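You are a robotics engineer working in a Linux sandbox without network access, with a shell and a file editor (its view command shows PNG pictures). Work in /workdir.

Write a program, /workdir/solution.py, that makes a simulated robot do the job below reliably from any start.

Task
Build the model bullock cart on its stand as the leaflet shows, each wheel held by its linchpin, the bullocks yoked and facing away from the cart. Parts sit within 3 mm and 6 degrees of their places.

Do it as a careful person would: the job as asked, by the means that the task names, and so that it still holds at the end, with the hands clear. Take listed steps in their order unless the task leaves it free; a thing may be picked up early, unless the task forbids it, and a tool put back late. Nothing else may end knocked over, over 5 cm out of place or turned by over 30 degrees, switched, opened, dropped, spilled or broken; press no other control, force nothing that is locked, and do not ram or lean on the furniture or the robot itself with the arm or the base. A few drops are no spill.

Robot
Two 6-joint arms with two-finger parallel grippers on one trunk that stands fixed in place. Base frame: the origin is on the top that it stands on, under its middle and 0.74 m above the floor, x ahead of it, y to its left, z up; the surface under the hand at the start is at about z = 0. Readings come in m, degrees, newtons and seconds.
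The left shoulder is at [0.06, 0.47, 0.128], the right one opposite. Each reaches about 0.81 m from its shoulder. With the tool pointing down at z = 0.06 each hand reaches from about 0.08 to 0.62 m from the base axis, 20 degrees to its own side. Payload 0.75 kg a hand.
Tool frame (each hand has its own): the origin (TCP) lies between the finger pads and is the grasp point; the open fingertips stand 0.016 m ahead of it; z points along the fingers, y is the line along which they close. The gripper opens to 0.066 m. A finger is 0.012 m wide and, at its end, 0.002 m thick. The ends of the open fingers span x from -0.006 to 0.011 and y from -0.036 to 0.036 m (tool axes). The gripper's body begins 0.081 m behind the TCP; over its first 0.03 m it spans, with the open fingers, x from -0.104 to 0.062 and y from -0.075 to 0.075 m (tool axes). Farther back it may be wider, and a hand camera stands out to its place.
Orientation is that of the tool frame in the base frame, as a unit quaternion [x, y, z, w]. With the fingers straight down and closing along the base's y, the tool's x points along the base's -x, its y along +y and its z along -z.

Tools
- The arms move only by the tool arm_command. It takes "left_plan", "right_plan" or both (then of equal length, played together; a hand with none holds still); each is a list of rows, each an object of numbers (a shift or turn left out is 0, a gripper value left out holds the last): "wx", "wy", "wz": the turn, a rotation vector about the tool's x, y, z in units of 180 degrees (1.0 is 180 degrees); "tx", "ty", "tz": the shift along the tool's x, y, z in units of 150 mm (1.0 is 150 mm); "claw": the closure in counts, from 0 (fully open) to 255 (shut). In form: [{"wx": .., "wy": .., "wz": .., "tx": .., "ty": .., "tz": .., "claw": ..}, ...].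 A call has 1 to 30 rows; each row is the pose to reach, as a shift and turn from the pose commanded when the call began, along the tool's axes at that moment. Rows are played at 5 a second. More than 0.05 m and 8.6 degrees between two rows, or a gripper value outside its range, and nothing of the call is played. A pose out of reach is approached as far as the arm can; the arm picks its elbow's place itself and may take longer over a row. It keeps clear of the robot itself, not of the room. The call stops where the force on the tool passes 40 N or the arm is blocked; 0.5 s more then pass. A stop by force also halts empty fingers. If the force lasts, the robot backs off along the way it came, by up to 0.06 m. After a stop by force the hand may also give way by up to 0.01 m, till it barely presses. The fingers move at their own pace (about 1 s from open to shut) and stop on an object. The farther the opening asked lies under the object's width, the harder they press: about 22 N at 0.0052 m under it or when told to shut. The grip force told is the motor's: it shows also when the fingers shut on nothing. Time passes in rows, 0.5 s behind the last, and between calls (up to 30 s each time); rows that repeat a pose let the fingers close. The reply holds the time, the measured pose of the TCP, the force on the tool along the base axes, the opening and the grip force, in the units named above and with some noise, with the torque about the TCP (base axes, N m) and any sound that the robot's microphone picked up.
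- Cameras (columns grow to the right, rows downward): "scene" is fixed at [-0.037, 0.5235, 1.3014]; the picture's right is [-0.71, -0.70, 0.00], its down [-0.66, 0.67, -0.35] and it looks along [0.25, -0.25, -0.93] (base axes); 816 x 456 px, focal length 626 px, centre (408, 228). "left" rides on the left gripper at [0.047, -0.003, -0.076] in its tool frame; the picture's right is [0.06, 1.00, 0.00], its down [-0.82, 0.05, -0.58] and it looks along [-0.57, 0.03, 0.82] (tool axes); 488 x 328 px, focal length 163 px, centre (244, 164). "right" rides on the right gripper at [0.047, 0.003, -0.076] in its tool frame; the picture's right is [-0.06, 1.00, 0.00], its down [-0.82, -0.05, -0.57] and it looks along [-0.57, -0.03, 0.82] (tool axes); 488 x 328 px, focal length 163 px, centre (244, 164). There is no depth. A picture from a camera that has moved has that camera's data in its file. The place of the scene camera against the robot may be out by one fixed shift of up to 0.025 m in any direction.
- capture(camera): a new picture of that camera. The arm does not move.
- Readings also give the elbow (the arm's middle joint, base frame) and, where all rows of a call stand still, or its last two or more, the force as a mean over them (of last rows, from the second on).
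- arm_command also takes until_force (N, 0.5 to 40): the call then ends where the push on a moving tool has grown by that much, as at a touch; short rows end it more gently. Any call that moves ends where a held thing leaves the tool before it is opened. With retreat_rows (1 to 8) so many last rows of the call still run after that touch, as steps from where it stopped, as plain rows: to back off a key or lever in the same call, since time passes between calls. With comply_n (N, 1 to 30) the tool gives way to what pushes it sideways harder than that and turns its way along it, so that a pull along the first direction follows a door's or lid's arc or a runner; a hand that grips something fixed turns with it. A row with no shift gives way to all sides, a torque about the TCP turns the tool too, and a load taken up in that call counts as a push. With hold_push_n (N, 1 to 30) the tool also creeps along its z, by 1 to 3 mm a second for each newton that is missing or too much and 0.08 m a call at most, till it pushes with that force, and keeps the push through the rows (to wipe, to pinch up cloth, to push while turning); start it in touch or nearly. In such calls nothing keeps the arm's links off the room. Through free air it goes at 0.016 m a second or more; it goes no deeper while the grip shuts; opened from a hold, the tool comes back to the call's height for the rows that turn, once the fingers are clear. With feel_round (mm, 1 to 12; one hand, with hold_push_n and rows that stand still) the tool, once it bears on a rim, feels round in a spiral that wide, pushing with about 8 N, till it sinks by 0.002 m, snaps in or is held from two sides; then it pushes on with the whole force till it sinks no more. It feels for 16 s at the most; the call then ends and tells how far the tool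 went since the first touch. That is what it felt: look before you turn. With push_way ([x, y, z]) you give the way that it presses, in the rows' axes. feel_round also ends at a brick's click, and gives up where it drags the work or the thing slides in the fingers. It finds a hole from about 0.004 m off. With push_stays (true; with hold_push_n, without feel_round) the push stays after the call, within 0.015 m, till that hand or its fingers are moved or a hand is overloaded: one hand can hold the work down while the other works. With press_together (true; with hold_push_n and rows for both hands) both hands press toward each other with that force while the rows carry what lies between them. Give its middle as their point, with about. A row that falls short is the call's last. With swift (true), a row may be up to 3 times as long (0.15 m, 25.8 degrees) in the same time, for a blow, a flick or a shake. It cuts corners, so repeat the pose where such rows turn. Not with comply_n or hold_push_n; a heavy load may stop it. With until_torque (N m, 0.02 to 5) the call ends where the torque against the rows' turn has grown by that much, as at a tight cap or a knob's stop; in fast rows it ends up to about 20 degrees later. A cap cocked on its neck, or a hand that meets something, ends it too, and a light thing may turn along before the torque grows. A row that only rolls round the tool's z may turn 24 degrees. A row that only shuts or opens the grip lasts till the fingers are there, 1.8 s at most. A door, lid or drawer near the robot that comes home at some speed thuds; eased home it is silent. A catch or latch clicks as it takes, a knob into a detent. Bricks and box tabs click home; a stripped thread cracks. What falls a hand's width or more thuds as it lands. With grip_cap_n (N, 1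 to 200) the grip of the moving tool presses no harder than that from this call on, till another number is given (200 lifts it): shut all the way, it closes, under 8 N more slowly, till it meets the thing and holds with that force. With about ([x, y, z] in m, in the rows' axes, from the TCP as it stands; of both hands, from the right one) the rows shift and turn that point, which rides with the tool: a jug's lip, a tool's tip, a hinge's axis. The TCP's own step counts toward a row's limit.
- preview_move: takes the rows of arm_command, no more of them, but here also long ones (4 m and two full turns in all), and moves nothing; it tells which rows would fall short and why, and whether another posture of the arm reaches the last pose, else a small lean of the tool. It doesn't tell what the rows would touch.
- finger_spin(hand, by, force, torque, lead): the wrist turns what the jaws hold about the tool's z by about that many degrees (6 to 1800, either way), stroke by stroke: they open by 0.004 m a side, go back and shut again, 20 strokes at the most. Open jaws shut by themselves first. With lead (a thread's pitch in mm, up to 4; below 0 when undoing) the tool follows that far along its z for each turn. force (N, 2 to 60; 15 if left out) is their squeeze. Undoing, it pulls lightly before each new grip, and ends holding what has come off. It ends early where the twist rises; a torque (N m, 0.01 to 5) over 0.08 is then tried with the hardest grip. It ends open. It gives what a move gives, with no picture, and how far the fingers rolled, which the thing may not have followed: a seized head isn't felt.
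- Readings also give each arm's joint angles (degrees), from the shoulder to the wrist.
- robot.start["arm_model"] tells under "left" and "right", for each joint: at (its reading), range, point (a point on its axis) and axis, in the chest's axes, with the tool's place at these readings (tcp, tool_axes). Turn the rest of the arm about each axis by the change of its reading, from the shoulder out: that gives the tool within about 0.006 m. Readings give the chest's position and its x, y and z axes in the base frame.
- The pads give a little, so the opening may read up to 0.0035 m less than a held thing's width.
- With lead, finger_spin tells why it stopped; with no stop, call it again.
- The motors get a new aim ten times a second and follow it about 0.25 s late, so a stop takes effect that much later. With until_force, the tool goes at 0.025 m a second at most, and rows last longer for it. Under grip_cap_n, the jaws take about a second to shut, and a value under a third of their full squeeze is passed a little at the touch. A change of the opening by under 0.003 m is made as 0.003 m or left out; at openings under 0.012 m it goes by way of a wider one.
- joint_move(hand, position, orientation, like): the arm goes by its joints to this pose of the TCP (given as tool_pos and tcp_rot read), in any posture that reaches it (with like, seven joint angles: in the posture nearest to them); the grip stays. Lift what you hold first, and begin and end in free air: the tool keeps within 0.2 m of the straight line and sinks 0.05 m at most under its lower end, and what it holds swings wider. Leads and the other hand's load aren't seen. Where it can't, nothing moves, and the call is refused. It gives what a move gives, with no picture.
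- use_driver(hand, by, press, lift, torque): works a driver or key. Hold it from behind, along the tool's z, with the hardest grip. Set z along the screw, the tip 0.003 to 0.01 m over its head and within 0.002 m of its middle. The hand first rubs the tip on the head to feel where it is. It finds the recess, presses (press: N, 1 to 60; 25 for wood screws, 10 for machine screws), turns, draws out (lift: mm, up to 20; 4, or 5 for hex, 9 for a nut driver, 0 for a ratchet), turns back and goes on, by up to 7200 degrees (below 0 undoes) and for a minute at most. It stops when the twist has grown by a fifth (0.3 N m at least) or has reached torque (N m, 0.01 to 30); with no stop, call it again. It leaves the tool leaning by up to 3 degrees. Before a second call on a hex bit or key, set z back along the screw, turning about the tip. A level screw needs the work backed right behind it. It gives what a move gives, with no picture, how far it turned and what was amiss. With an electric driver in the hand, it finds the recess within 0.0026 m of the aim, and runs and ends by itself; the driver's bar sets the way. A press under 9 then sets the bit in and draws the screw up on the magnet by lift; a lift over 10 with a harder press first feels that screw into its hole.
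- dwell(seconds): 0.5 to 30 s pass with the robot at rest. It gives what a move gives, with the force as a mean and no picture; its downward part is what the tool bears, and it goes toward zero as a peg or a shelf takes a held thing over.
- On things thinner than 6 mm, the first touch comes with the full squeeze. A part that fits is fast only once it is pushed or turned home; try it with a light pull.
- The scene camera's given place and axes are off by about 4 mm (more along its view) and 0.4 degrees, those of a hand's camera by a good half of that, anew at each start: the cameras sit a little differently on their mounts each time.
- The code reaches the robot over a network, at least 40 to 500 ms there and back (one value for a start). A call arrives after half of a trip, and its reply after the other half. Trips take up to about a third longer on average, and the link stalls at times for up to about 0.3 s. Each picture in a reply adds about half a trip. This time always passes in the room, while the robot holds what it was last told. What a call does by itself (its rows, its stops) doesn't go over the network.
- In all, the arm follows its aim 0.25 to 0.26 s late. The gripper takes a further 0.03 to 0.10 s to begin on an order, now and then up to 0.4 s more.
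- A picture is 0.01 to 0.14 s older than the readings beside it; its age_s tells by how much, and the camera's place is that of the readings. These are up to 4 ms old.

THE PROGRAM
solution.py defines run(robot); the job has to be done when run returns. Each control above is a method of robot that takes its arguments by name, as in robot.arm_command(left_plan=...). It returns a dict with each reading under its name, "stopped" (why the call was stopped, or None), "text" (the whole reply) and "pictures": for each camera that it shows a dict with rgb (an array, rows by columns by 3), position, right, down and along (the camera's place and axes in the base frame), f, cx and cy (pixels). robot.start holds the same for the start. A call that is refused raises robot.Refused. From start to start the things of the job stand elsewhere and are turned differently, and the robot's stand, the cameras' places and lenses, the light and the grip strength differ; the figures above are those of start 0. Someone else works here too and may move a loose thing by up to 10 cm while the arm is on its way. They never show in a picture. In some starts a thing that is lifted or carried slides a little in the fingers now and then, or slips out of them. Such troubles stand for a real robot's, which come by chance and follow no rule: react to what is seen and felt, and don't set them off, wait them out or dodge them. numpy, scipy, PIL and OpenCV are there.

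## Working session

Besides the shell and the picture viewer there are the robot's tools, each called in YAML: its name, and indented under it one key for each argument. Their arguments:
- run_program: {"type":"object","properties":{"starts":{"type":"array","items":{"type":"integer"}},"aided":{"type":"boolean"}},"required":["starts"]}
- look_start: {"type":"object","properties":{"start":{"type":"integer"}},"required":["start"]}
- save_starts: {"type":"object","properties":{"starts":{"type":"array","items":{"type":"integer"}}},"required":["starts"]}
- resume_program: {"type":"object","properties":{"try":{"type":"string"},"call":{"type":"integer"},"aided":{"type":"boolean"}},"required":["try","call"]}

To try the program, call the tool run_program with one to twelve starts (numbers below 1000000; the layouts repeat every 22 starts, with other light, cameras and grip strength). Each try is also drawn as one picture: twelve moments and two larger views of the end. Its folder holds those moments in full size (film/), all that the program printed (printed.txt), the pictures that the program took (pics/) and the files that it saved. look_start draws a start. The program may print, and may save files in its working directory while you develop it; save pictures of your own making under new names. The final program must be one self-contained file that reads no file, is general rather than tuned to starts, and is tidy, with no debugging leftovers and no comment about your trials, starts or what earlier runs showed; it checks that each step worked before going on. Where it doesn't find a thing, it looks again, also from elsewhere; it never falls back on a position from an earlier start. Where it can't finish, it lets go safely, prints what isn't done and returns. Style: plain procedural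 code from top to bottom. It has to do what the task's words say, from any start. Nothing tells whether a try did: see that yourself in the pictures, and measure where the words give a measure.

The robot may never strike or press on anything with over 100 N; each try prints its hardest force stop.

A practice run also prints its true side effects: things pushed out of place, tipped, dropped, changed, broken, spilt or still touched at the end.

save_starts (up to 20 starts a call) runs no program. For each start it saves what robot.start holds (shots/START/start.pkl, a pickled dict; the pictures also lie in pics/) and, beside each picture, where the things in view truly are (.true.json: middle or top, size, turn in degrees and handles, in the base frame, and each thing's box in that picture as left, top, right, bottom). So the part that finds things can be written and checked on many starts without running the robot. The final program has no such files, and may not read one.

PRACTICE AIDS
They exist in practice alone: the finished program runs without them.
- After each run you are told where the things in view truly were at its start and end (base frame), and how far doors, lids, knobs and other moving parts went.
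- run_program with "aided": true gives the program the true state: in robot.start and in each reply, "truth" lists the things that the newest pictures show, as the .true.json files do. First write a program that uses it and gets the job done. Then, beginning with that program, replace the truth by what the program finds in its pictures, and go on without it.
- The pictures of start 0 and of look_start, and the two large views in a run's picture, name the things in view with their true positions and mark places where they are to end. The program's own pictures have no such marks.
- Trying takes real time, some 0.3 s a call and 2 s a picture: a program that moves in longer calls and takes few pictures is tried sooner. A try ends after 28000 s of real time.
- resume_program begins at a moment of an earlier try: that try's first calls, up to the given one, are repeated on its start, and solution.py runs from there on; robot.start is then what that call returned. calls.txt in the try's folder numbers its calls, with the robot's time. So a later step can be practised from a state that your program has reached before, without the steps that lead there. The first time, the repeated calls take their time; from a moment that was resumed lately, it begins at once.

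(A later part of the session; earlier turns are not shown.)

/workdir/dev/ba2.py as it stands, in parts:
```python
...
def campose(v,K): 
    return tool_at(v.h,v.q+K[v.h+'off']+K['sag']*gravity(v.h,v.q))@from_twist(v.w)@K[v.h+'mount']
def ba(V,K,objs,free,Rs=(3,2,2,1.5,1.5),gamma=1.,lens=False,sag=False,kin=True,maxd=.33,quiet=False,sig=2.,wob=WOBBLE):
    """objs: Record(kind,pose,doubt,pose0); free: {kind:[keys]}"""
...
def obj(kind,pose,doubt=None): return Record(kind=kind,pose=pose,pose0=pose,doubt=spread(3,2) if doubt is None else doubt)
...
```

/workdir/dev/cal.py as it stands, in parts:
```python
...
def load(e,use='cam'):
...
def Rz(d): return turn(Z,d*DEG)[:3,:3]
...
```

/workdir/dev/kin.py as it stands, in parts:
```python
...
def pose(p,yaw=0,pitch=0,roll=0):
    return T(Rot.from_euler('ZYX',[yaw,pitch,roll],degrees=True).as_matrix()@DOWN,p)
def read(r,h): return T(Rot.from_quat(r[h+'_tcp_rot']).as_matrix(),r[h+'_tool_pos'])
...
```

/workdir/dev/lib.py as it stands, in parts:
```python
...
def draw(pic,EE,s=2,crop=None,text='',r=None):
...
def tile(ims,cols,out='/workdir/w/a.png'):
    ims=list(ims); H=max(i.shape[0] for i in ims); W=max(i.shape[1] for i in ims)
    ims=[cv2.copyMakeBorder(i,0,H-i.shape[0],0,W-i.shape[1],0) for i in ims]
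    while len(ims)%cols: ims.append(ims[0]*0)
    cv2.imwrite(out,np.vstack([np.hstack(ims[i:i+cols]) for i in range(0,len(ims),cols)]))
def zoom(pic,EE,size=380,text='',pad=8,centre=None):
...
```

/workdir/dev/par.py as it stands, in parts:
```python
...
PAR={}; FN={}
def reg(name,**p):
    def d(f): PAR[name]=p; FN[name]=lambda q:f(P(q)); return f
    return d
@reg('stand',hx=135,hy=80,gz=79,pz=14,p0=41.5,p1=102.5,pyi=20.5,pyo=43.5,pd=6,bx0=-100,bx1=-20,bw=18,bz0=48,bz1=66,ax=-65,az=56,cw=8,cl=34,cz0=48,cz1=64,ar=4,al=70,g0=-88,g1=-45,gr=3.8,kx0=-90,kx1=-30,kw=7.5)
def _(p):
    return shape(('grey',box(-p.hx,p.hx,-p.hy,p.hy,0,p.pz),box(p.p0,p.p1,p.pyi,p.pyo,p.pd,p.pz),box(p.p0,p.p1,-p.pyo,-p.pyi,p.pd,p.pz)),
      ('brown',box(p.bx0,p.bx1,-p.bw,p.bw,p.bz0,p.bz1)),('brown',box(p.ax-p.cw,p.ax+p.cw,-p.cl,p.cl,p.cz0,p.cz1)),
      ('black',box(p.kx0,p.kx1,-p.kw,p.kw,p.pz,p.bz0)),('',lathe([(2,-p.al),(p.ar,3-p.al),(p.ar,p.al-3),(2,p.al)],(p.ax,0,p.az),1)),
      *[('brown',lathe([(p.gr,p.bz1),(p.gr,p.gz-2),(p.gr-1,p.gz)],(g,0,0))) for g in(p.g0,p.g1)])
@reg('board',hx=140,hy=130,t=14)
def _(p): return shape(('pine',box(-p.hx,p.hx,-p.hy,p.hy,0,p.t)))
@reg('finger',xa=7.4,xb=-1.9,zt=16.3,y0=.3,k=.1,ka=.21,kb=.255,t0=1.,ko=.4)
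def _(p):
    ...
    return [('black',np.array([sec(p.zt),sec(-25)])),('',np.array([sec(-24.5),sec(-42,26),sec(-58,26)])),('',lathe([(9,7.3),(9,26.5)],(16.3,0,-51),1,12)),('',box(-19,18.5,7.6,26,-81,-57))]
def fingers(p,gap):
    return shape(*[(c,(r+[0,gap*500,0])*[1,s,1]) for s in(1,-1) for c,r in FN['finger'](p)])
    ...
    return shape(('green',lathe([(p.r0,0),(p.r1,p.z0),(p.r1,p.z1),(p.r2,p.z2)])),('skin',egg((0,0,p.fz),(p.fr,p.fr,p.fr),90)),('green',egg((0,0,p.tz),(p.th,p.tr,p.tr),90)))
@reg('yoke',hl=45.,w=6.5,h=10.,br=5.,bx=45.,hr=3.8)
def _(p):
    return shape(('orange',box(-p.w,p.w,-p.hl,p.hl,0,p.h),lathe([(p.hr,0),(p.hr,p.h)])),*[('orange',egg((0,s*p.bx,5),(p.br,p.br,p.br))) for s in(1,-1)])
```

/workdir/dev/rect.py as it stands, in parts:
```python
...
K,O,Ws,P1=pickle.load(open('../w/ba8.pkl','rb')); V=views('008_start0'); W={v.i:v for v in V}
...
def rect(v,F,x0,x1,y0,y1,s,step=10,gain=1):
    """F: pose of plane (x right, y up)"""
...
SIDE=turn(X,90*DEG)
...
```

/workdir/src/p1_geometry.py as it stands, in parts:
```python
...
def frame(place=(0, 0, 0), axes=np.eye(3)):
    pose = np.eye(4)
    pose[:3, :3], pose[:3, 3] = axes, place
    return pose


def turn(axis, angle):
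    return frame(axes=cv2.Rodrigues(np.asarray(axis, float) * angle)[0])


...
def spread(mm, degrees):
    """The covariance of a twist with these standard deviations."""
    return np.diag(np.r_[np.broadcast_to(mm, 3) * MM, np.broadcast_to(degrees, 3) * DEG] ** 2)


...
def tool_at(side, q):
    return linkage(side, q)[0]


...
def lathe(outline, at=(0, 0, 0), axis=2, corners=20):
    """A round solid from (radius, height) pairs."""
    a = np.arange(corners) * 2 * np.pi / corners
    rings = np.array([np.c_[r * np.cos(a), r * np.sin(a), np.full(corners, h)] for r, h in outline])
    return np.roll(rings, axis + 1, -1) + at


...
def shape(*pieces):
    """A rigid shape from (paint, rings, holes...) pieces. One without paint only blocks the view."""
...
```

View /workdir/w/a.png

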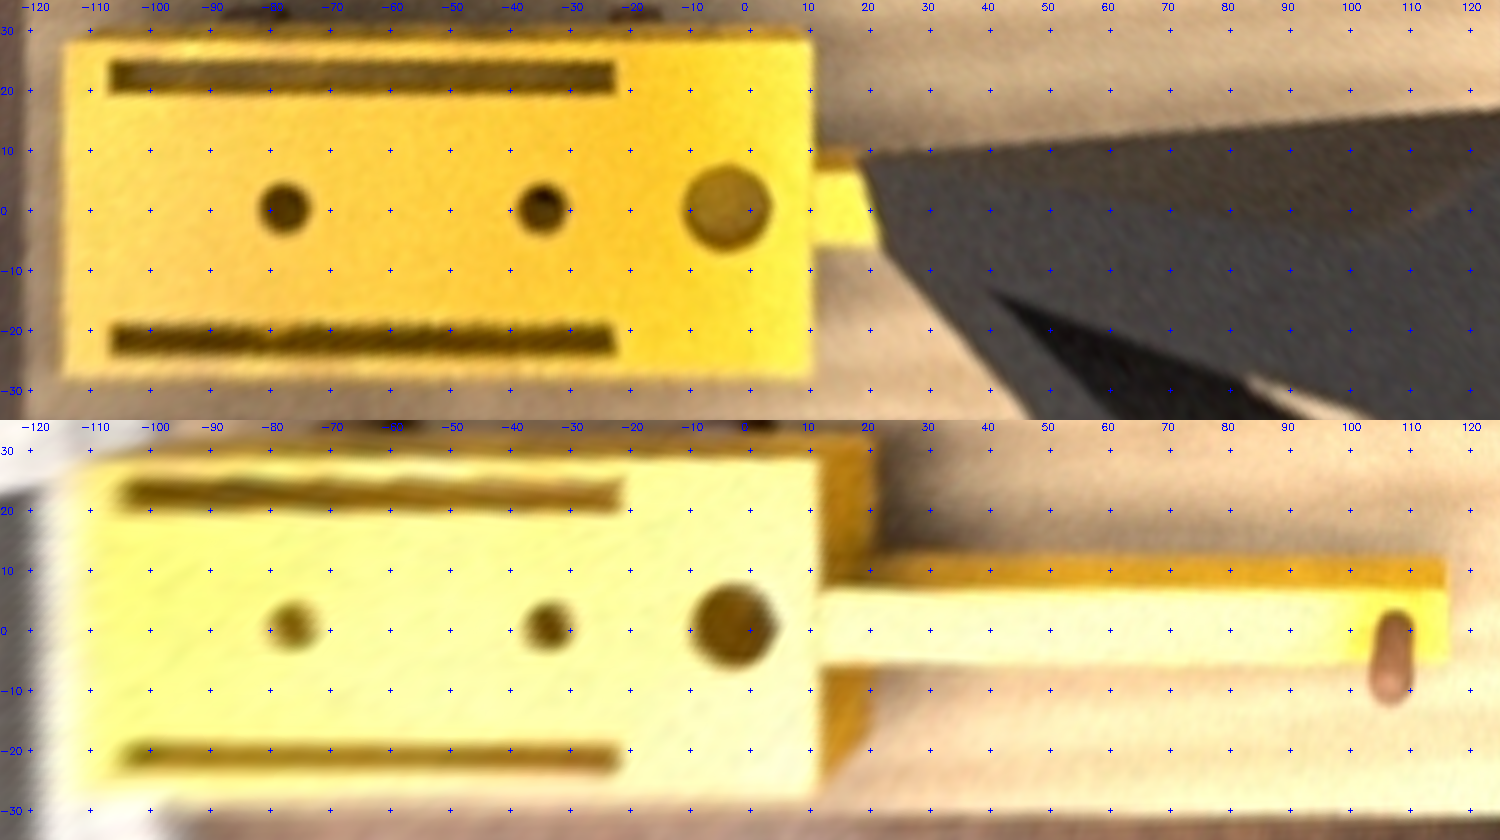

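View /workdir/w/b.png

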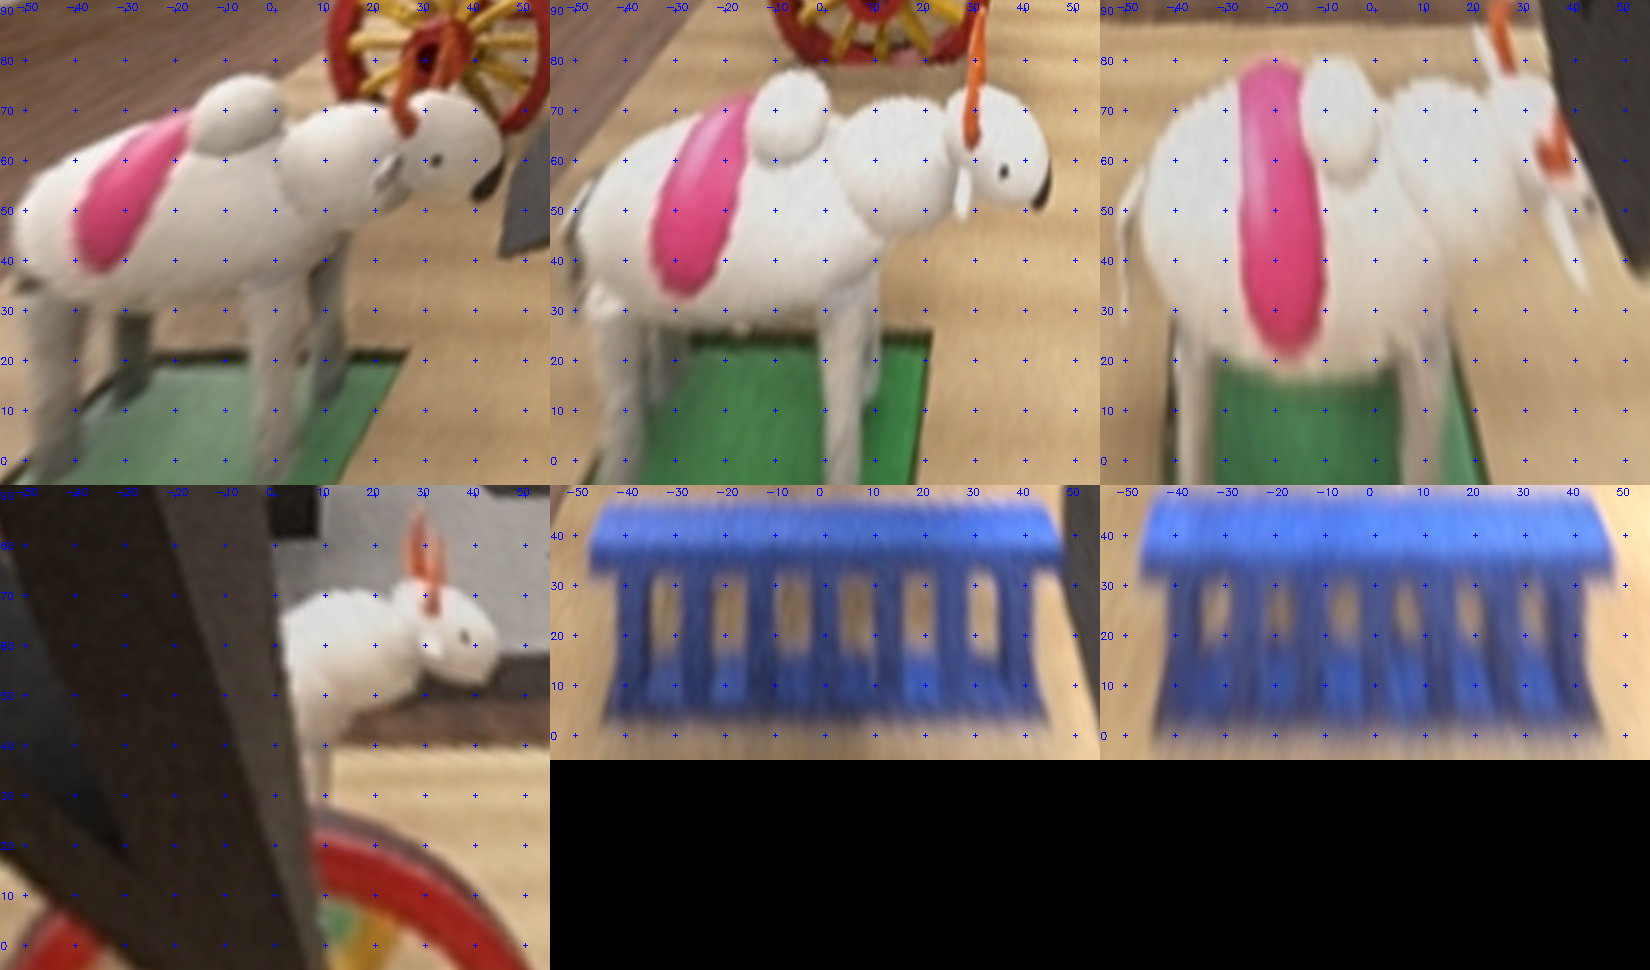

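```bash
cd /workdir/dev; cat >> par.py <<'E'
@reg('bed',x0=-125.3,x1=0.,w=28.,h=12.,s0=-117.5,s1=-32.5,si=19.2,so=24.8,sd=3.,h0=-88.,h1=-45.,hr=4.4,dx=-14.,dr=7.5,dd=3.,pw=6.,p0=0.,p1=12.,pl=106.,gx=97.,gr=3.3,gz=26.)
def _(p):
    return shape(('yellow',box(p.x0,p.x1,-p.w,p.w,0,p.h),*[box(p.s0,p.s1,s*p.si,s*p.so,p.sd,p.h) for s in(1,-1)],*[lathe([(p.hr,0),(p.hr,p.h)],(x,0,0)) for x in(p.h0,p.h1)],lathe([(p.dr,p.dd),(p.dr,p.h)],(p.dx,0,0))),
      ('yellow',box(p.x1-1,p.pl,-p.pw,p.pw,p.p0,p.p1)),('brown',lathe([(p.gr,p.p1),(p.gr,p.gz-2),(p.gr-1,p.gz)],(p.gx,0,0))))
@reg('rail',L=46.,t=2.5,z0=38.,z1=43.,b=42.,bt=2.4,bz=14.,sx=39.5,sw=2.,st=1.5)
def _(p):
    return shape(('blue',box(-p.L,p.L,-p.t,p.t,p.z0,p.z1)),('blue',box(-p.b,p.b,-p.bt,p.bt,0,p.bz)),*[('blue',box(x-p.sw,x+p.sw,-p.st,p.st,p.bz,p.z0)) for x in np.linspace(-p.sx,p.sx,7)])
@reg('bull',bl=30.,bw=11.,bh=8.,x=-4.5,z=49.,a=31.,b=12.,c=15.,sx=-8.,sz=50.,sa=12.,sb=12.5,sc=15.3,ux=5.,uz=66.,ua=8.,ub=7.,uc=8.,nx=25.,nz=58.,na=13.,nb=9.,nc=10.,npi=-30.,hx=45.,hz=63.,ha=12.,hb=7.,hc=8.,hp=35.,l0=-25.5,l1=20.5,ly=6.,lr=2.8,lR=4.,
  ox=41.,oy=4.,oz=68.,px=41.,py=10.,pz=76.,qx=41.,qy=9.,qz=85.,ex=39.,ey=11.,ez=64.,eb=5.)
def _(p,coat='white'):
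    pieces=[('green',box(-p.bl,p.bl,-p.bw,p.bw,0,p.bh)),(coat,egg((p.x,0,p.z),(p.a,p.b,p.c))),('pink',egg((p.sx,0,p.sz),(p.sa,p.sb,p.sc))),(coat,egg((p.ux,0,p.uz),(p.ua,p.ub,p.uc))),(coat,egg((p.nx,0,p.nz),(p.na,p.nb,p.nc),p.npi)),(coat,egg((p.hx,0,p.hz),(p.ha,p.hb,p.hc),p.hp))]
    for s in(1,-1):
        pieces+=[(coat,rod((x,s*p.ly,p.bh),(x,s*p.ly,46),p.lr,p.lR)) for x in(p.l0,p.l1)]
        pieces+=[('orange',rod((p.ox,s*p.oy,p.oz),(p.px,s*p.py,p.pz),2.2,1.8)),('orange',rod((p.px,s*p.py,p.pz),(p.qx,s*p.qy,p.qz),1.8,1)),(coat,egg((p.ex,s*p.ey,p.ez),(1.6,p.eb,2.5)))]
    return shape(*pieces)
import os
def savepar(): pickle.dump(PAR,open('/workdir/w/par.pkl','wb'))
if os.path.exists('/workdir/w/par.pkl'):
    for _k,_v in pickle.load(open('/workdir/w/par.pkl','rb')).items(): PAR[_k].update({a:b for a,b in _v.items() if a in PAR[_k]})
E
cat > c3.py <<'E'
from rect import *
for k in('stand','board'): PAR[k].update(P1[k])
D=spread((3,3,.1),(1,1,3)); lie=frame((.191,.578,.006),Rz(168))@SIDE@frame((0,0,-.0185))
Dw=spread((3,.3,3),(2,2,.01))
N=[obj('bed',frame((.343,.0407,.022),Rz(178.5)),spread((3,3,.1),(.3,.3,2))),obj('bull',frame((.406,.372,.004),Rz(180)),D),obj('bull',frame((.428,-.027,.004),Rz(178.5)),D),obj('rail',frame((.415,-.0865,.004),Rz(178.5)),D),obj('rail',frame((.414,-.1415,.004),Rz(178.5)),D),
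 obj('wheel',frame((.406,.452,.0435))@SIDE,Dw),obj('wheel',frame((.406,.527,.0435))@SIDE,Dw),obj('yoke',frame((.265,-.087,.022),Rz(178.5)),D),obj('pin',frame((.266,.472,.004)),spread((3,3,.1),(2,2,.01))),obj('pin',lie@frame((0,0,.037))@turn(X,np.pi),spread((3,.3,3),(2,8,.01))),obj('doll',frame((.183,.404,0)),spread((3,3,.1),(.1,.1,.01)))]
def show(O,sel,size=400):
    return [zoom(W[i].pic,[W[i].E[j]],size,str(i)) for j,I in sel for i in I if j in W[i].E]
O=O+N; ba(V,K,O,{k:[] for k in('bed','bull','rail','wheel','yoke','pin','doll')},Rs=(5,4,3,3),kin=False,quiet=True)
free={k:list(PAR[k]) for k in('bed','bull','rail','wheel','yoke','pin','doll')}; free['bed'].remove('h0'); free['bull']=[k for k in free['bull']]
ba(V,K,O,free,Rs=(4,3,3,2.5,2.5,2,2,2,1.5,1.5),kin=False,sig=1.)
for o in O: print(o.kind,o.pose[:3,3]*1e3,o.pose[:3,2])
savepar(); pickle.dump((K,O,{v.i:v.w for v in V},PAR),open('../w/ba8b.pkl','wb'))
tile(show(O,[(4,(28,34,32,22)),(5,(163,189)),(6,(167,161)),(9,(40,42)),(10,(175,)),(11,(66,)),(12,(84,78)),(13,(92,)),(3,(155,))]),4)
E
time python3 c3.py
```

```text
stand ok 0.90 rms 0.254 rim -0.03 | board ok 0.93 rms 0.205 rim +0.02 | bed ok 0.90 rms 0.318 rim -0.10 | bull ok 0.49 rms 0.443 rim +0.00 | wheel ok 0.76 rms 0.374 rim +0.07 | pin ok 0.55 rms 0.375 rim +0.01 | doll ok 0.75 rms 0.418 rim -0.03 | rail ok 0.63 rms 0.390 rim -0.05 | yoke ok 0.80 rms 0.274 rim +0.05 | 
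wobble [0.2  0.25 0.22 0.05 0.07 0.04] lens [-0.  0. -0. -0.] sag [ 0.   -0.02 -0.02  0.15  0.11  0.  ]
stand ok 0.91 rms 0.256 rim -0.02 | board ok 0.94 rms 0.202 rim +0.02 | bed ok 0.91 rms 0.262 rim +0.02 | bull ok 0.73 rms 0.372 rim -0.00 | wheel ok 0.85 rms 0.311 rim -0.02 | pin ok 0.64 rms 0.330 rim -0.00 | doll ok 0.95 rms 0.280 rim +0.01 | rail ok 0.77 rms 0.326 rim -0.04 | yoke ok 0.82 rms 0.251 rim +0.00 | 
wobble [0.2  0.22 0.19 0.05 0.06 0.04] lens [-0.  0. -0. -0.] sag [ 0.   -0.02 -0.02  0.15  0.11  0.  ]
bed x0=-125.23, x1=0.26, w=28.15, h=11.29, s0=-117.62, s1=-32.45, si=19.09, so=25.07, sd=2.97, h1=-44.93, hr=4.31, dx=-13.84, dr=7.45, dd=3.54, pw=6.07, p0=0.17, p1=11.04, pl=106.30, gx=97.42, gr=3.32, gz=25.36
bull bl=31.23, bw=12.10, bh=8.90, x=-4.13, z=50.46, a=32.27, b=12.62, c=15.04, sx=-8.23(±0.5), sz=50.05(±0.5), sa=13.96(±1.0), sb=12.56, sc=14.43(±0.6), ux=4.07, uz=68.44, ua=7.90, ub=5.87, uc=8.04, nx=24.70, nz=58.85, na=13.88(±0.3), nb=7.68, nc=11.47, npi=-28.29(±0.9), hx=44.97, hz=63.50, ha=11.71, hb=7.28, hc=7.78, hp=32.98(±0.7), l0=-24.06, l1=17.55, ly=5.97, lr=2.73, lR=4.24, ox=43.05(±0.3), oy=-1.29(±0.7), oz=65.15(±0.7), px=40.08, py=9.97, pz=76.54, qx=40.69, qy=8.58, qz=84.90(±0.2), ex=37.92, ey=11.24, ez=63.47, eb=4.28
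rail L=45.89, t=2.36, z0=35.79, z1=42.04, b=43.20, bt=3.13, bz=9.73, sx=38.16, sw=2.53, st=1.96
wheel R=39.98, t=3.97, ri=33.06, hr=10.46, hl=10.00, br=5.39
yoke hl=44.96, w=6.67, h=9.51, br=5.87(±0.2), bx=44.62(±0.3), hr=3.86
pin r0=0.81(±0.2), z0=3.90(±0.9), r1=1.27, z1=11.52, r2=2.68, z2=18.62(±0.2), r3=3.21(±0.3), z3=21.81(±0.2), r4=5.94, z4=33.07, r5=3.55(±0.6), L=35.20(±0.4)
doll r0=5.00(±1.0), z0=0.70(±0.4), r1=6.98, z1=23.14(±0.7), r2=5.52(±0.3), z2=29.23(±0.8), fz=32.74(±0.5), fr=6.42, tz=36.08(±0.2), tr=6.57, th=4.51(±0.6)
stand [327.67 200.65   0.28] [-0.  0.  1.]
board [346.1  452.15  -0.2 ] [-0.  0.  1.]
board [346.32 -39.22  -0.  ] [-0.  0.  1.]
bed [343.49  41.12  21.8 ] [-0. -0.  1.]
bull [405.87 371.77   3.95] [-0.  0.  1.]
bull [426.77 -26.51   4.03] [0. 0. 1.]
rail [415.12 -86.3    4.02] [-0.  0.  1.]
rail [ 413.55 -141.26    3.98] [ 0. -0.  1.]
wheel [406.18 452.11  42.33] [-0. -1.  0.]
wheel [406.49 527.16  42.25] [-0. -1.  0.]
yoke [264.65 -87.11  21.79] [-0.01 -0.    1.  ]
pin [265.82 472.32   3.98] [0.01 0.01 1.  ]
pin [194.82 594.07   6.13] [-0.23 -0.97 -0.03]
doll [183.13 405.95   0.  ] [0. 0. 1.]
real	0m55.210s
user	1m26.633s
sys	0m0.485s
```

View /workdir/w/a.png

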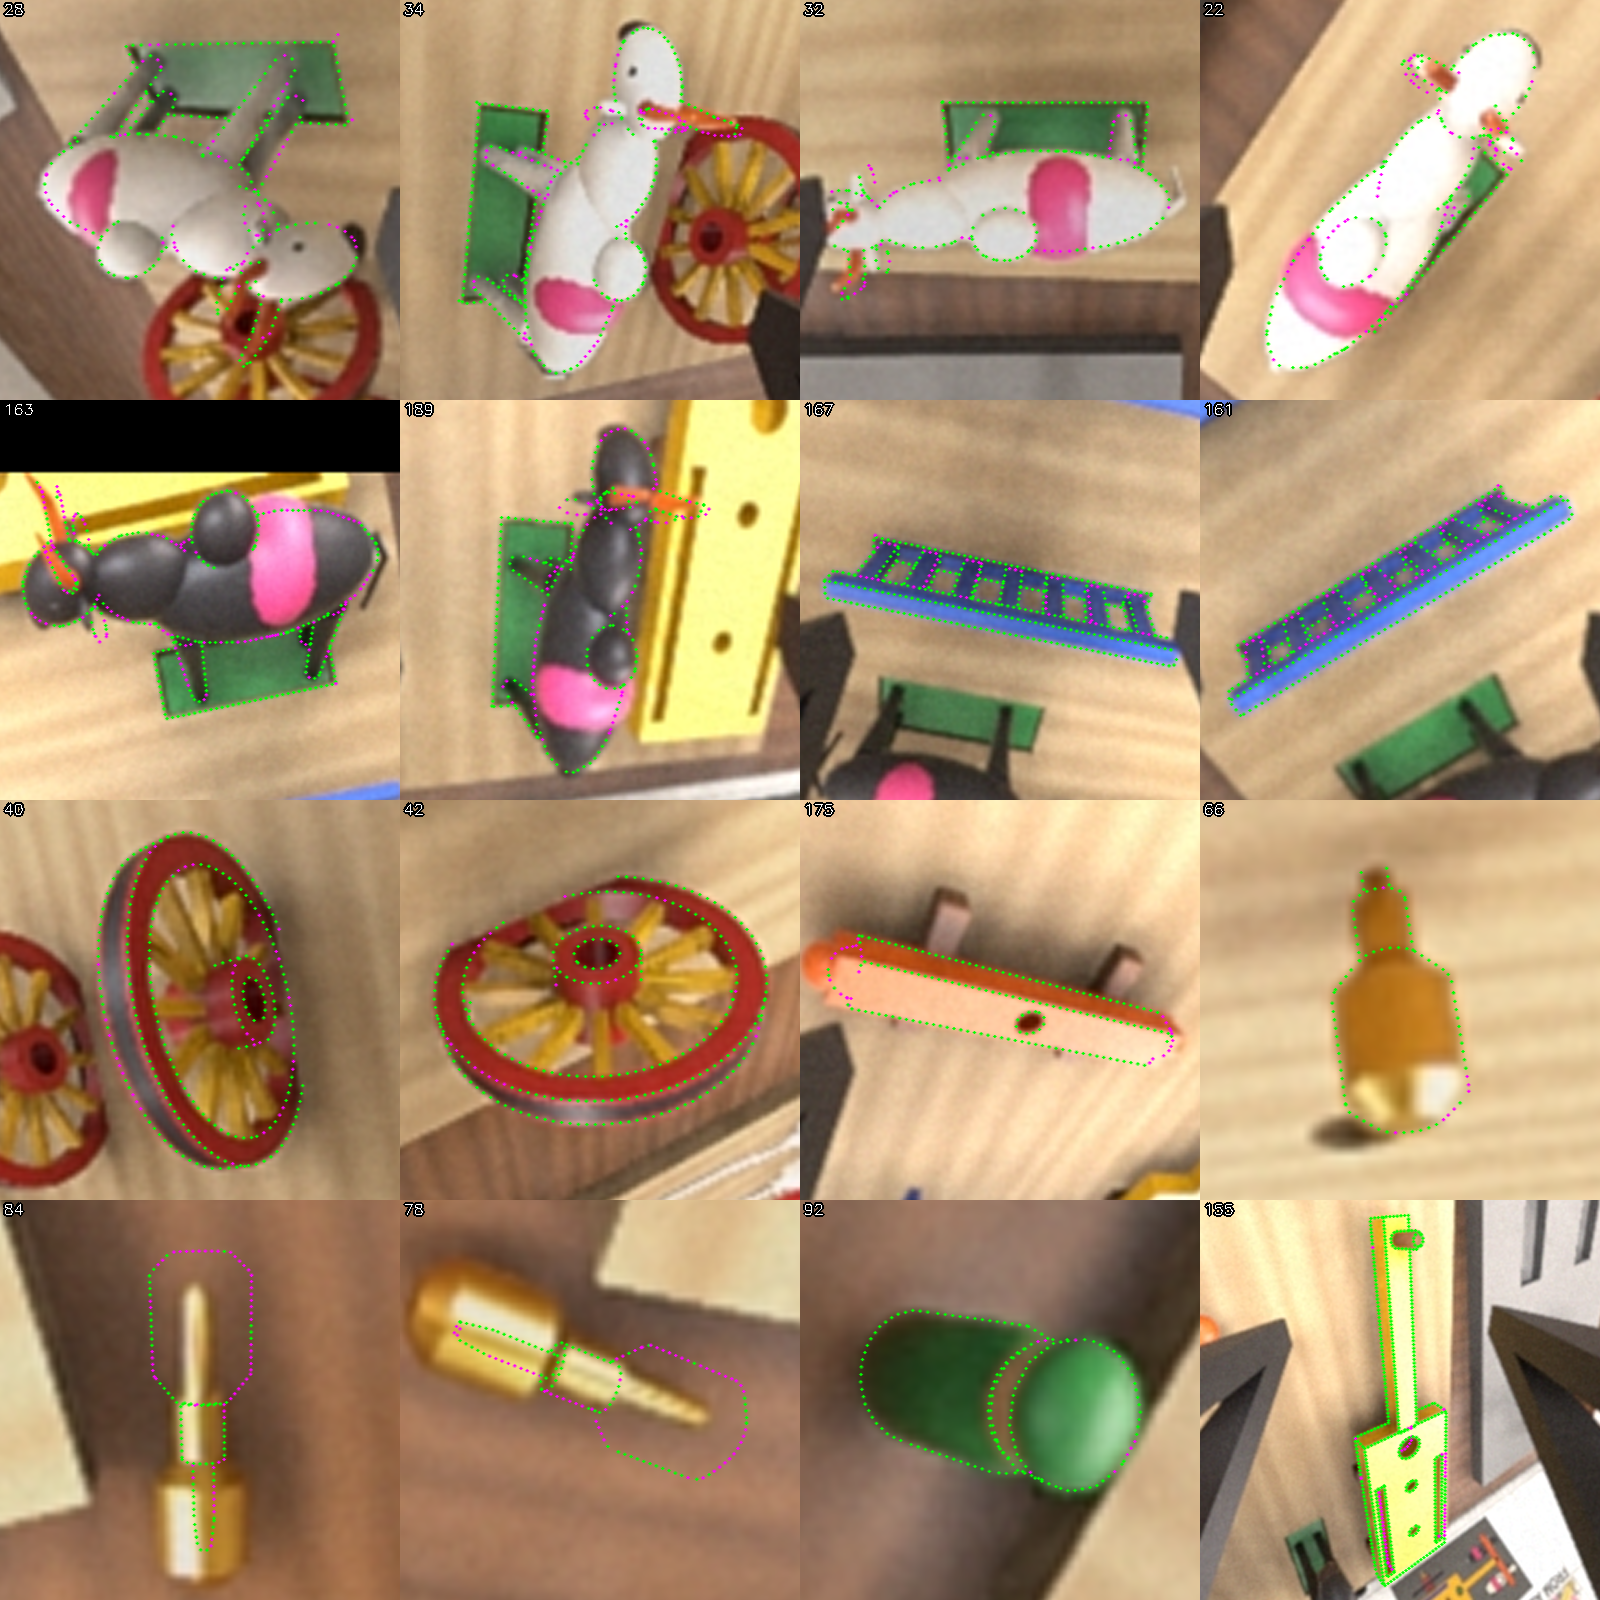

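```bash
cd /workdir/dev; python3 - <<'E'
s=open('par.py').read()
s=s.replace("@reg('stand',hx=135,","@reg('stand',z0=1.,hx=135,").replace("box(-p.hx,p.hx,-p.hy,p.hy,0,p.pz)","box(-p.hx,p.hx,-p.hy,p.hy,p.z0,p.pz)")
s=s.replace("@reg('board',hx=140,","@reg('board',z0=1.,hx=140,").replace("box(-p.hx,p.hx,-p.hy,p.hy,0,p.t)","box(-p.hx,p.hx,-p.hy,p.hy,p.z0,p.t)")
s=s.replace("egg((0,s*p.bx,5),(p.br,p.br,p.br))","egg((0,s*p.bx,p.bz),(p.br,p.br,p.br))").replace("@reg('yoke',","@reg('yoke',bz=5.,")
open('par.py','w').write(s)
E
cat > c4.py <<'E'
from rect import *
K,O,Ws,P1=pickle.load(open('../w/ba8b.pkl','rb')); PAR.update({k:{**PAR[k],**P1[k]} for k in P1})
for v in V: v.w=Ws[v.i]
PAR['board'].update(t=14); PAR['yoke'].update(hl=50,bx=50,br=5.,h=10); PAR['pin'].update(r0=.7,z0=2.5,r1=1.3,z1=13.,r2=2.6,z2=21.,r3=4,z3=23.,r4=6.,z4=33.5,r5=3.2,L=37.)
for k in('pz','pd','bz0','bz1','cz0','cz1','gz'): PAR['stand'][k]+=1
PAR['bull'].update(ox=41,oy=4,oz=68,px=41,py=9,pz=78,qx=41,qy=8,qz=85,ex=40,ey=10,ez=66)
O[12]=obj('pin',frame((.191,.5805,.006),Rz(168))@SIDE@frame((0,0,-.0185)),spread((3,.2,3),(2,8,.01)))
for j in(8,9): O[j]=obj('wheel',frame((.4062,O[j].pose[1,3],.044))@SIDE,spread((3,.1,3),(2,2,.01)))
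kinds=('stand','board','bed','bull','rail','wheel','yoke','pin','doll')
ba(V,K,O,{k:[] for k in kinds},Rs=(4,3,3),quiet=True,sag=1)
free={k:list(PAR[k]) for k in kinds}; free['bed'].remove('h0'); free['board'].remove('t')
ba(V,K,O,free,Rs=(4,3,2.5,2,2,2,1.5,1.5),sig=1.,sag=1)
for o in O: print(o.kind,o.pose[:3,3]*1e3,o.pose[:3,2],end='; ')
print(K['leftoff']/DEG,K['rightoff']/DEG)
savepar(); pickle.dump((K,O,{v.i:v.w for v in V},PAR),open('../w/ba8c.pkl','wb'))
def show(O,sel,size=400):
    return [zoom(W[i].pic,[W[i].E[j]],size,str(i)) for j,I in sel for i in I if j in W[i].E]
tile(show(O,[(4,(28,36,38)),(5,(163,)),(10,(175,181)),(12,(84,78))]),4)
E
time python3 c4.py
```

```text
stand ok 0.90 rms 0.255 rim -0.02 | board ok 0.93 rms 0.199 rim +0.01 | bed ok 0.91 rms 0.264 rim +0.03 | bull ok 0.72 rms 0.369 rim -0.01 | wheel ok 0.80 rms 0.384 rim -0.04 | pin ok 0.65 rms 0.376 rim +0.01 | doll ok 0.92 rms 0.294 rim -0.01 | rail ok 0.76 rms 0.321 rim -0.02 | yoke ok 0.85 rms 0.276 rim -0.09 | 
wobble [0.24 0.27 0.24 0.06 0.08 0.04] lens [-0.  0. -0.  0.] sag [ 0.   -0.01 -0.03  0.03  0.02  0.  ]
stand ok 0.92 rms 0.251 rim +0.00 | board ok 0.95 rms 0.181 rim +0.00 | bed ok 0.91 rms 0.266 rim +0.01 | bull ok 0.79 rms 0.358 rim -0.02 | wheel ok 0.85 rms 0.311 rim -0.02 | pin ok 0.78 rms 0.311 rim +0.01 | doll ok 0.94 rms 0.256 rim +0.01 | rail ok 0.77 rms 0.320 rim -0.03 | yoke ok 0.93 rms 0.259 rim -0.00 | 
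wobble [0.22 0.24 0.2  0.06 0.07 0.04] lens [-0.  0. -0.  0.] sag [ 0.   -0.01 -0.04  0.01  0.01  0.  ]
stand z0=2.05, hx=135.37, hy=80.26, gz=79.35, pz=15.86, p0=41.51, p1=102.93, pyi=20.46, pyo=43.80, pd=7.99, bx0=-99.96, bx1=-20.11, bw=17.85, bz0=50.59, bz1=68.09, ax=-65.20, az=56.00(±1.0), cw=7.83, cl=33.82, cz0=50.00, cz1=66.97, ar=4.00(±1.0), al=70.00(±1.0), g0=-88.21, g1=-45.03, gr=3.85, kx0=-90.15, kx1=-30.15, kw=7.14
board z0=0.12, hx=140.46, hy=130.28
bed x0=-125.24, x1=0.22, w=28.08, h=11.67, s0=-117.59, s1=-32.46, si=19.10, so=25.10, sd=3.54, h1=-44.93, hr=4.32, dx=-13.82, dr=7.45, dd=3.94, pw=6.07, p0=0.66, p1=11.53, pl=106.41, gx=97.51, gr=3.32, gz=25.91
bull bl=31.27, bw=12.13, bh=10.07, x=-3.84, z=52.33, a=32.17, b=12.66, c=16.29, sx=-7.73(±0.4), sz=52.35, sa=14.42(±0.9), sb=12.77, sc=16.00(±0.3), ux=4.18, uz=69.60, ua=7.90, ub=5.88, uc=8.04, nx=24.39, nz=59.79, na=15.08(±0.3), nb=7.61, nc=11.70, npi=-19.55(±0.9), hx=45.12, hz=64.52, ha=11.81, hb=7.24, hc=7.82, hp=34.00(±0.7), l0=-23.97, l1=17.23, ly=6.04, lr=2.73, lR=4.21, ox=41.04(±0.2), oy=1.22(±0.5), oz=63.57(±0.9), px=41.40, py=7.93, pz=78.23, qx=41.46, qy=7.96, qz=85.80, ex=40.23, ey=9.58, ez=66.43, eb=3.62
rail L=45.88, t=2.35, z0=36.75, z1=43.03, b=43.34, bt=3.10, bz=10.35, sx=38.16, sw=2.54, st=1.98
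wheel R=39.96, t=3.98, ri=33.04, hr=10.44, hl=10.02, br=5.37
yoke bz=4.87, hl=49.73, w=6.63, h=9.75, br=5.52, bx=50.68, hr=3.88
pin r0=0.53, z0=2.49(±0.7), r1=1.10, z1=12.47, r2=2.77, z2=19.75, r3=2.94(±0.3), z3=22.80, r4=5.93, z4=34.04, r5=2.61(±0.4), L=36.86(±0.2)
doll r0=5.00(±1.0), z0=1.72(±0.3), r1=6.99, z1=23.94(±0.7), r2=5.58(±0.4), z2=30.81(±0.7), fz=34.38(±0.4), fr=6.67, tz=37.21(±0.2), tr=6.56, th=4.24(±0.7)
stand [327.67 200.61   0.  ] [-0. -0.  1.]; board [346.13 452.22  -0.06] [-0.  0.  1.]; board [346.31 -39.3    0.01] [-0.  0.  1.]; bed [343.53  41.08  22.38] [-0. -0.  1.]; bull [405.88 371.85   4.02] [0. 0. 1.]; bull [426.78 -26.51   3.93] [ 0. -0.  1.]; rail [415.15 -86.34   4.01] [-0.  0.  1.]; rail [ 413.61 -141.44    3.99] [ 0. -0.  1.]; wheel [406.12 452.17  43.7 ] [-0. -1.  0.]; wheel [406.44 527.24  43.64] [-0. -1.  0.]; yoke [264.56 -87.22  22.35] [-0.01 -0.    1.  ]; pin [265.87 472.49   4.02] [0.   0.01 1.  ]; pin [188.5  563.37   6.24] [ 0.19  0.98 -0.03]; doll [183.1  406.01   0.  ] [0. 0. 1.]; [-1.76  0.29 -0.45  4.5   0.16  0.74] [-0.34  0.13 -0.22  0.72  0.83  1.19]
real	0m44.052s
user	1m12.823s
sys	0m0.387s
```

View /workdir/w/a.png

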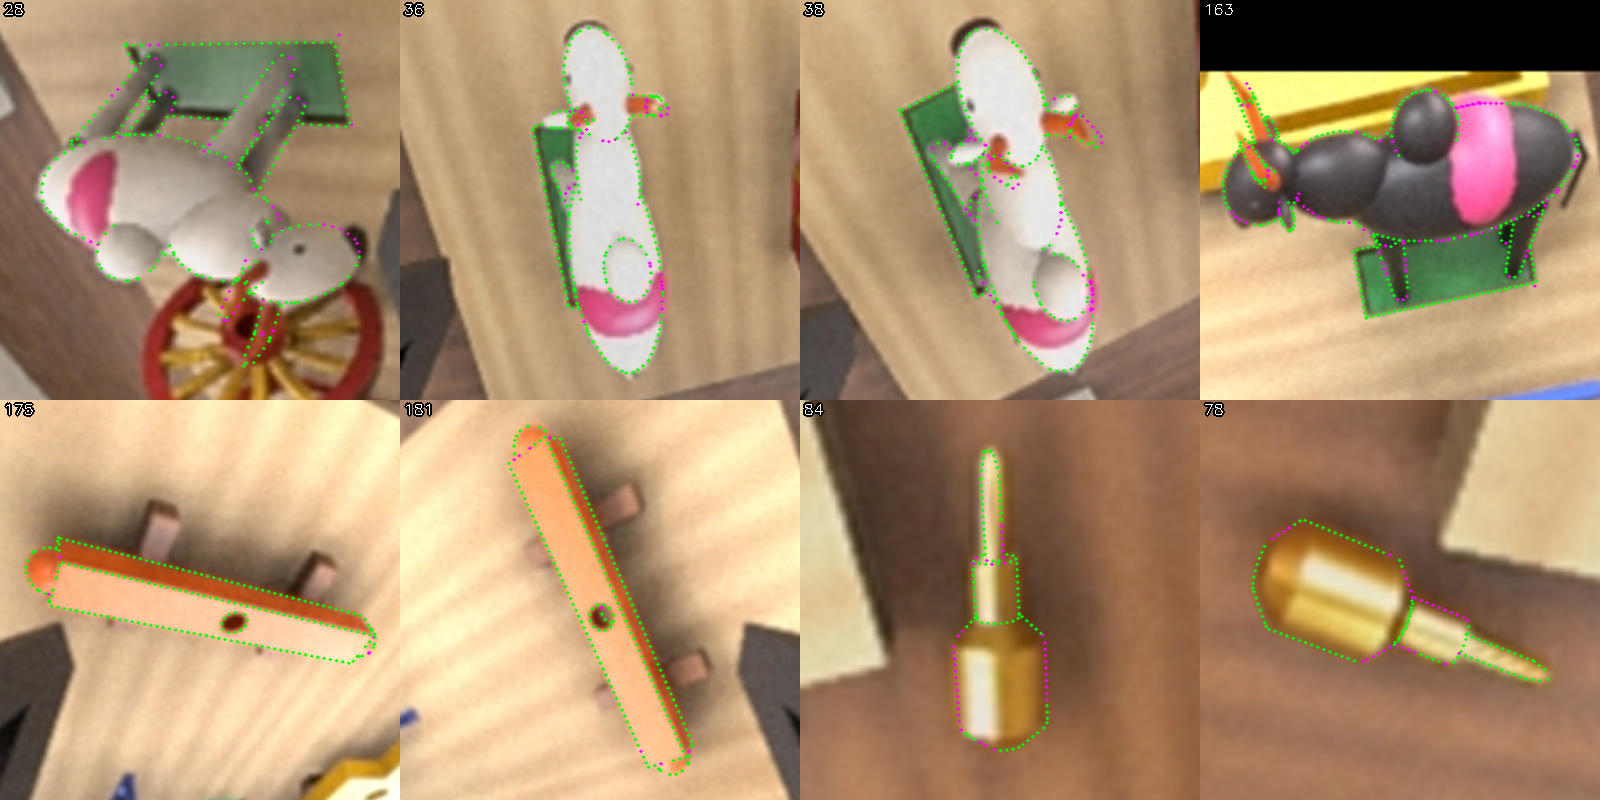

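```bash
cd /workdir/dev; python3 - <<'E'
s=open('par.py').read()
a=s.index("@reg('finger'"); b=s.index("def fingers")
s=s[:a]+'''@reg('finger',xa=7.4,xb=-1.9,zt=16.3,y0=.3,k=.1,ka=.21,kb=.255,t0=.6,ko=.4,cx=16.,cz=-50.5,cr=10.,ci=7.3,co=26.5)
def _(p):
    def sec(z,out=None):
        d=p.zt-z; a,b,i=p.xa+p.ka*d,p.xb-p.kb*d,p.y0+p.k*d; o=out or p.y0+p.t0+p.ko*d
        return [(b,i,z),(a,i,z),(a,o,z),(b,o,z)]
    return [('black',np.array([sec(p.zt),sec(-25)])),('',np.array([sec(-25),sec(-42,25),sec(-58,25)])),('',lathe([(p.cr,p.ci),(p.cr,p.co)],(p.cx,0,p.cz),1,12)),('',box(-19,18.5,7.6,26,-81,-57))]
'''+s[b:]
open('par.py','w').write(s)
E
cat > c5.py <<'E'
from rect import *
K,O,Ws,P1=pickle.load(open('../w/ba8c.pkl','rb'))
for k in P1:
    if k!='finger': PAR[k].update(P1[k])
for v in V: v.w=Ws[v.i]
PAR['finger'].update(xa=7.4,xb=-1.9,zt=16.3,y0=.3,k=.1,ka=.21,kb=.255,t0=.6,ko=.4)
import ba2
U=[v for v in V if v.tag.startswith('claw') or v.i%12<2]
ba(U,K,O[:3],{'finger':['xa','xb','zt','y0','k','ka','kb','t0','ko']},Rs=(6,5,4,3,2.5,2,2,1.5,1.5),sig=.5,kin=False)
savepar()
ims=[draw(W[i].pic,[W[i].E[-1]],3,(110,110,380,250)) for i in(105,111,198,206)]
for v in V: v.C=campose(v,K)
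S=O[0].pose
ims+=[np.hstack([rect(W[i],S@frame((-.0652,0,z))@frame(axes=Rz(-90)),30,80,-12,12,8,5) for i in I]) for z,I in((.063,(12,14)),(.063,(16,18)),(.063,(20,145)))]
tile(ims,2)
E
time python3 c5.py
```

```text
stand ok 0.92 rms 0.255 rim -0.01 | board ok 0.93 rms 0.169 rim -0.01 | finger ok 0.61 rms 0.363 rim +0.01 | 
wobble [0.15 0.14 0.14 0.04 0.05 0.03] lens [-0.  0. -0.  0.] sag [ 0.   -0.01 -0.04  0.01  0.01  0.  ]
finger xa=8.91, xb=-1.40, zt=15.72, y0=-0.09, k=0.10, ka=0.19, kb=0.36, t0=0.89(±0.2), ko=0.48
real	0m5.105s
user	0m5.077s
sys	0m0.318s
```

View /workdir/w/a.png

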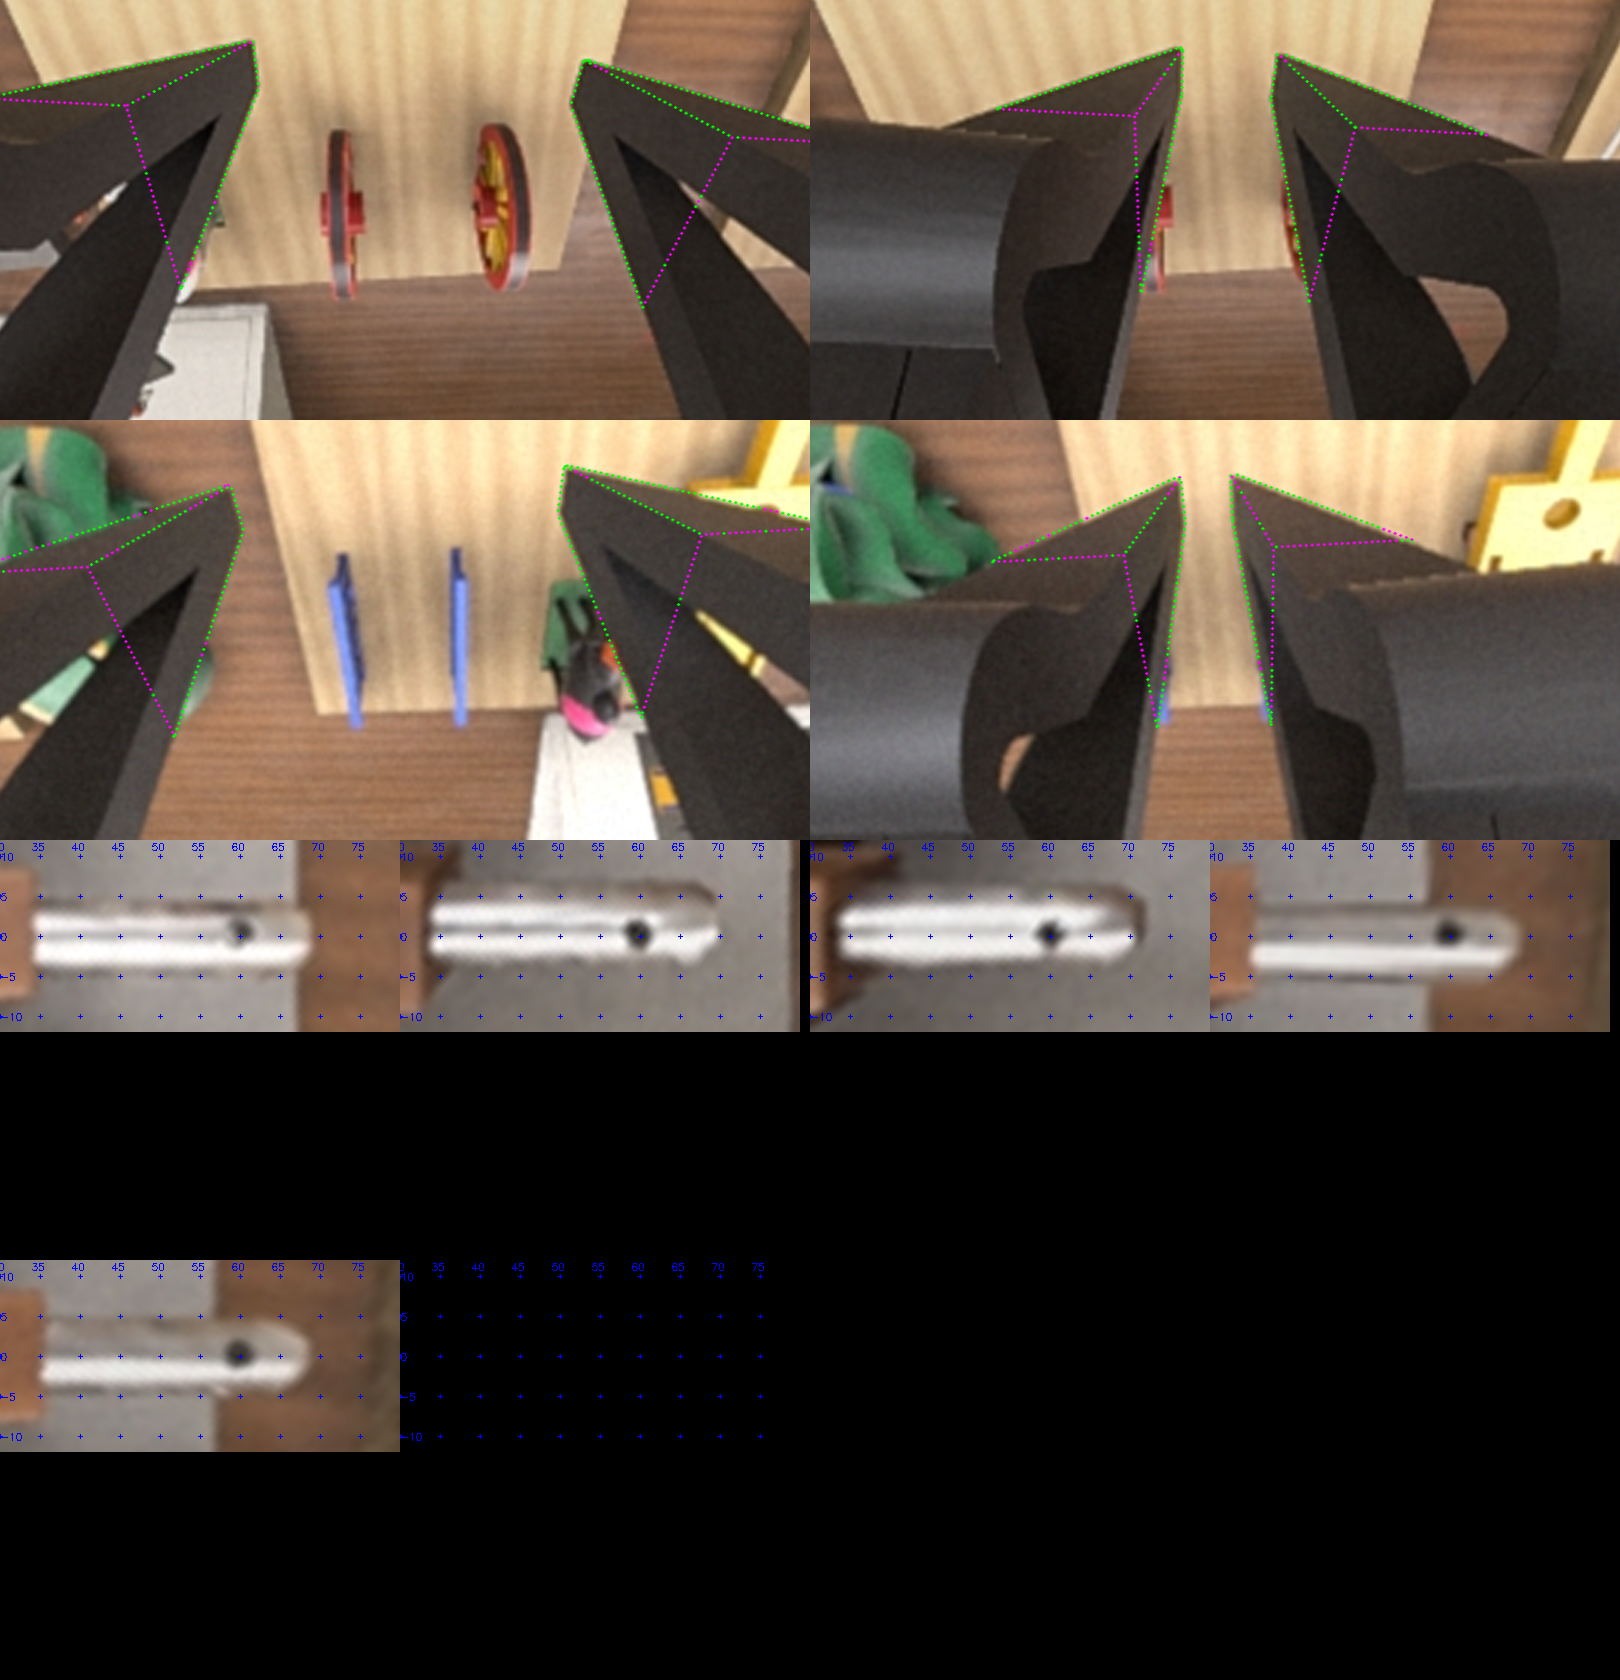

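```bash
cd /workdir/dev; cat > c6.py <<'E'
from rect import *
K,O,Ws,P1=pickle.load(open('../w/ba8c.pkl','rb'))
for v in V: v.w=Ws[v.i]; v.C=campose(v,K)
def tool(v): return tool_at('left',v.qs['left']+K['leftoff'])
ims=[rect(W[221],tool(W[221])@frame(axes=np.c_[X,Z,-Y]),-130,90,-240,30,3,20,2.),rect(W[215],tool(W[215])@frame(axes=np.c_[Y,Z,X]),-110,110,-240,30,3,20,2.)]
tile(ims,2)
ims=[rect(W[i],frame(),-160,230,320,640,2,20,1.5) for i in(56,96)]
tile(ims,2,'../w/b.png')
E
python3 c6.py
```

```text
(no output)
```

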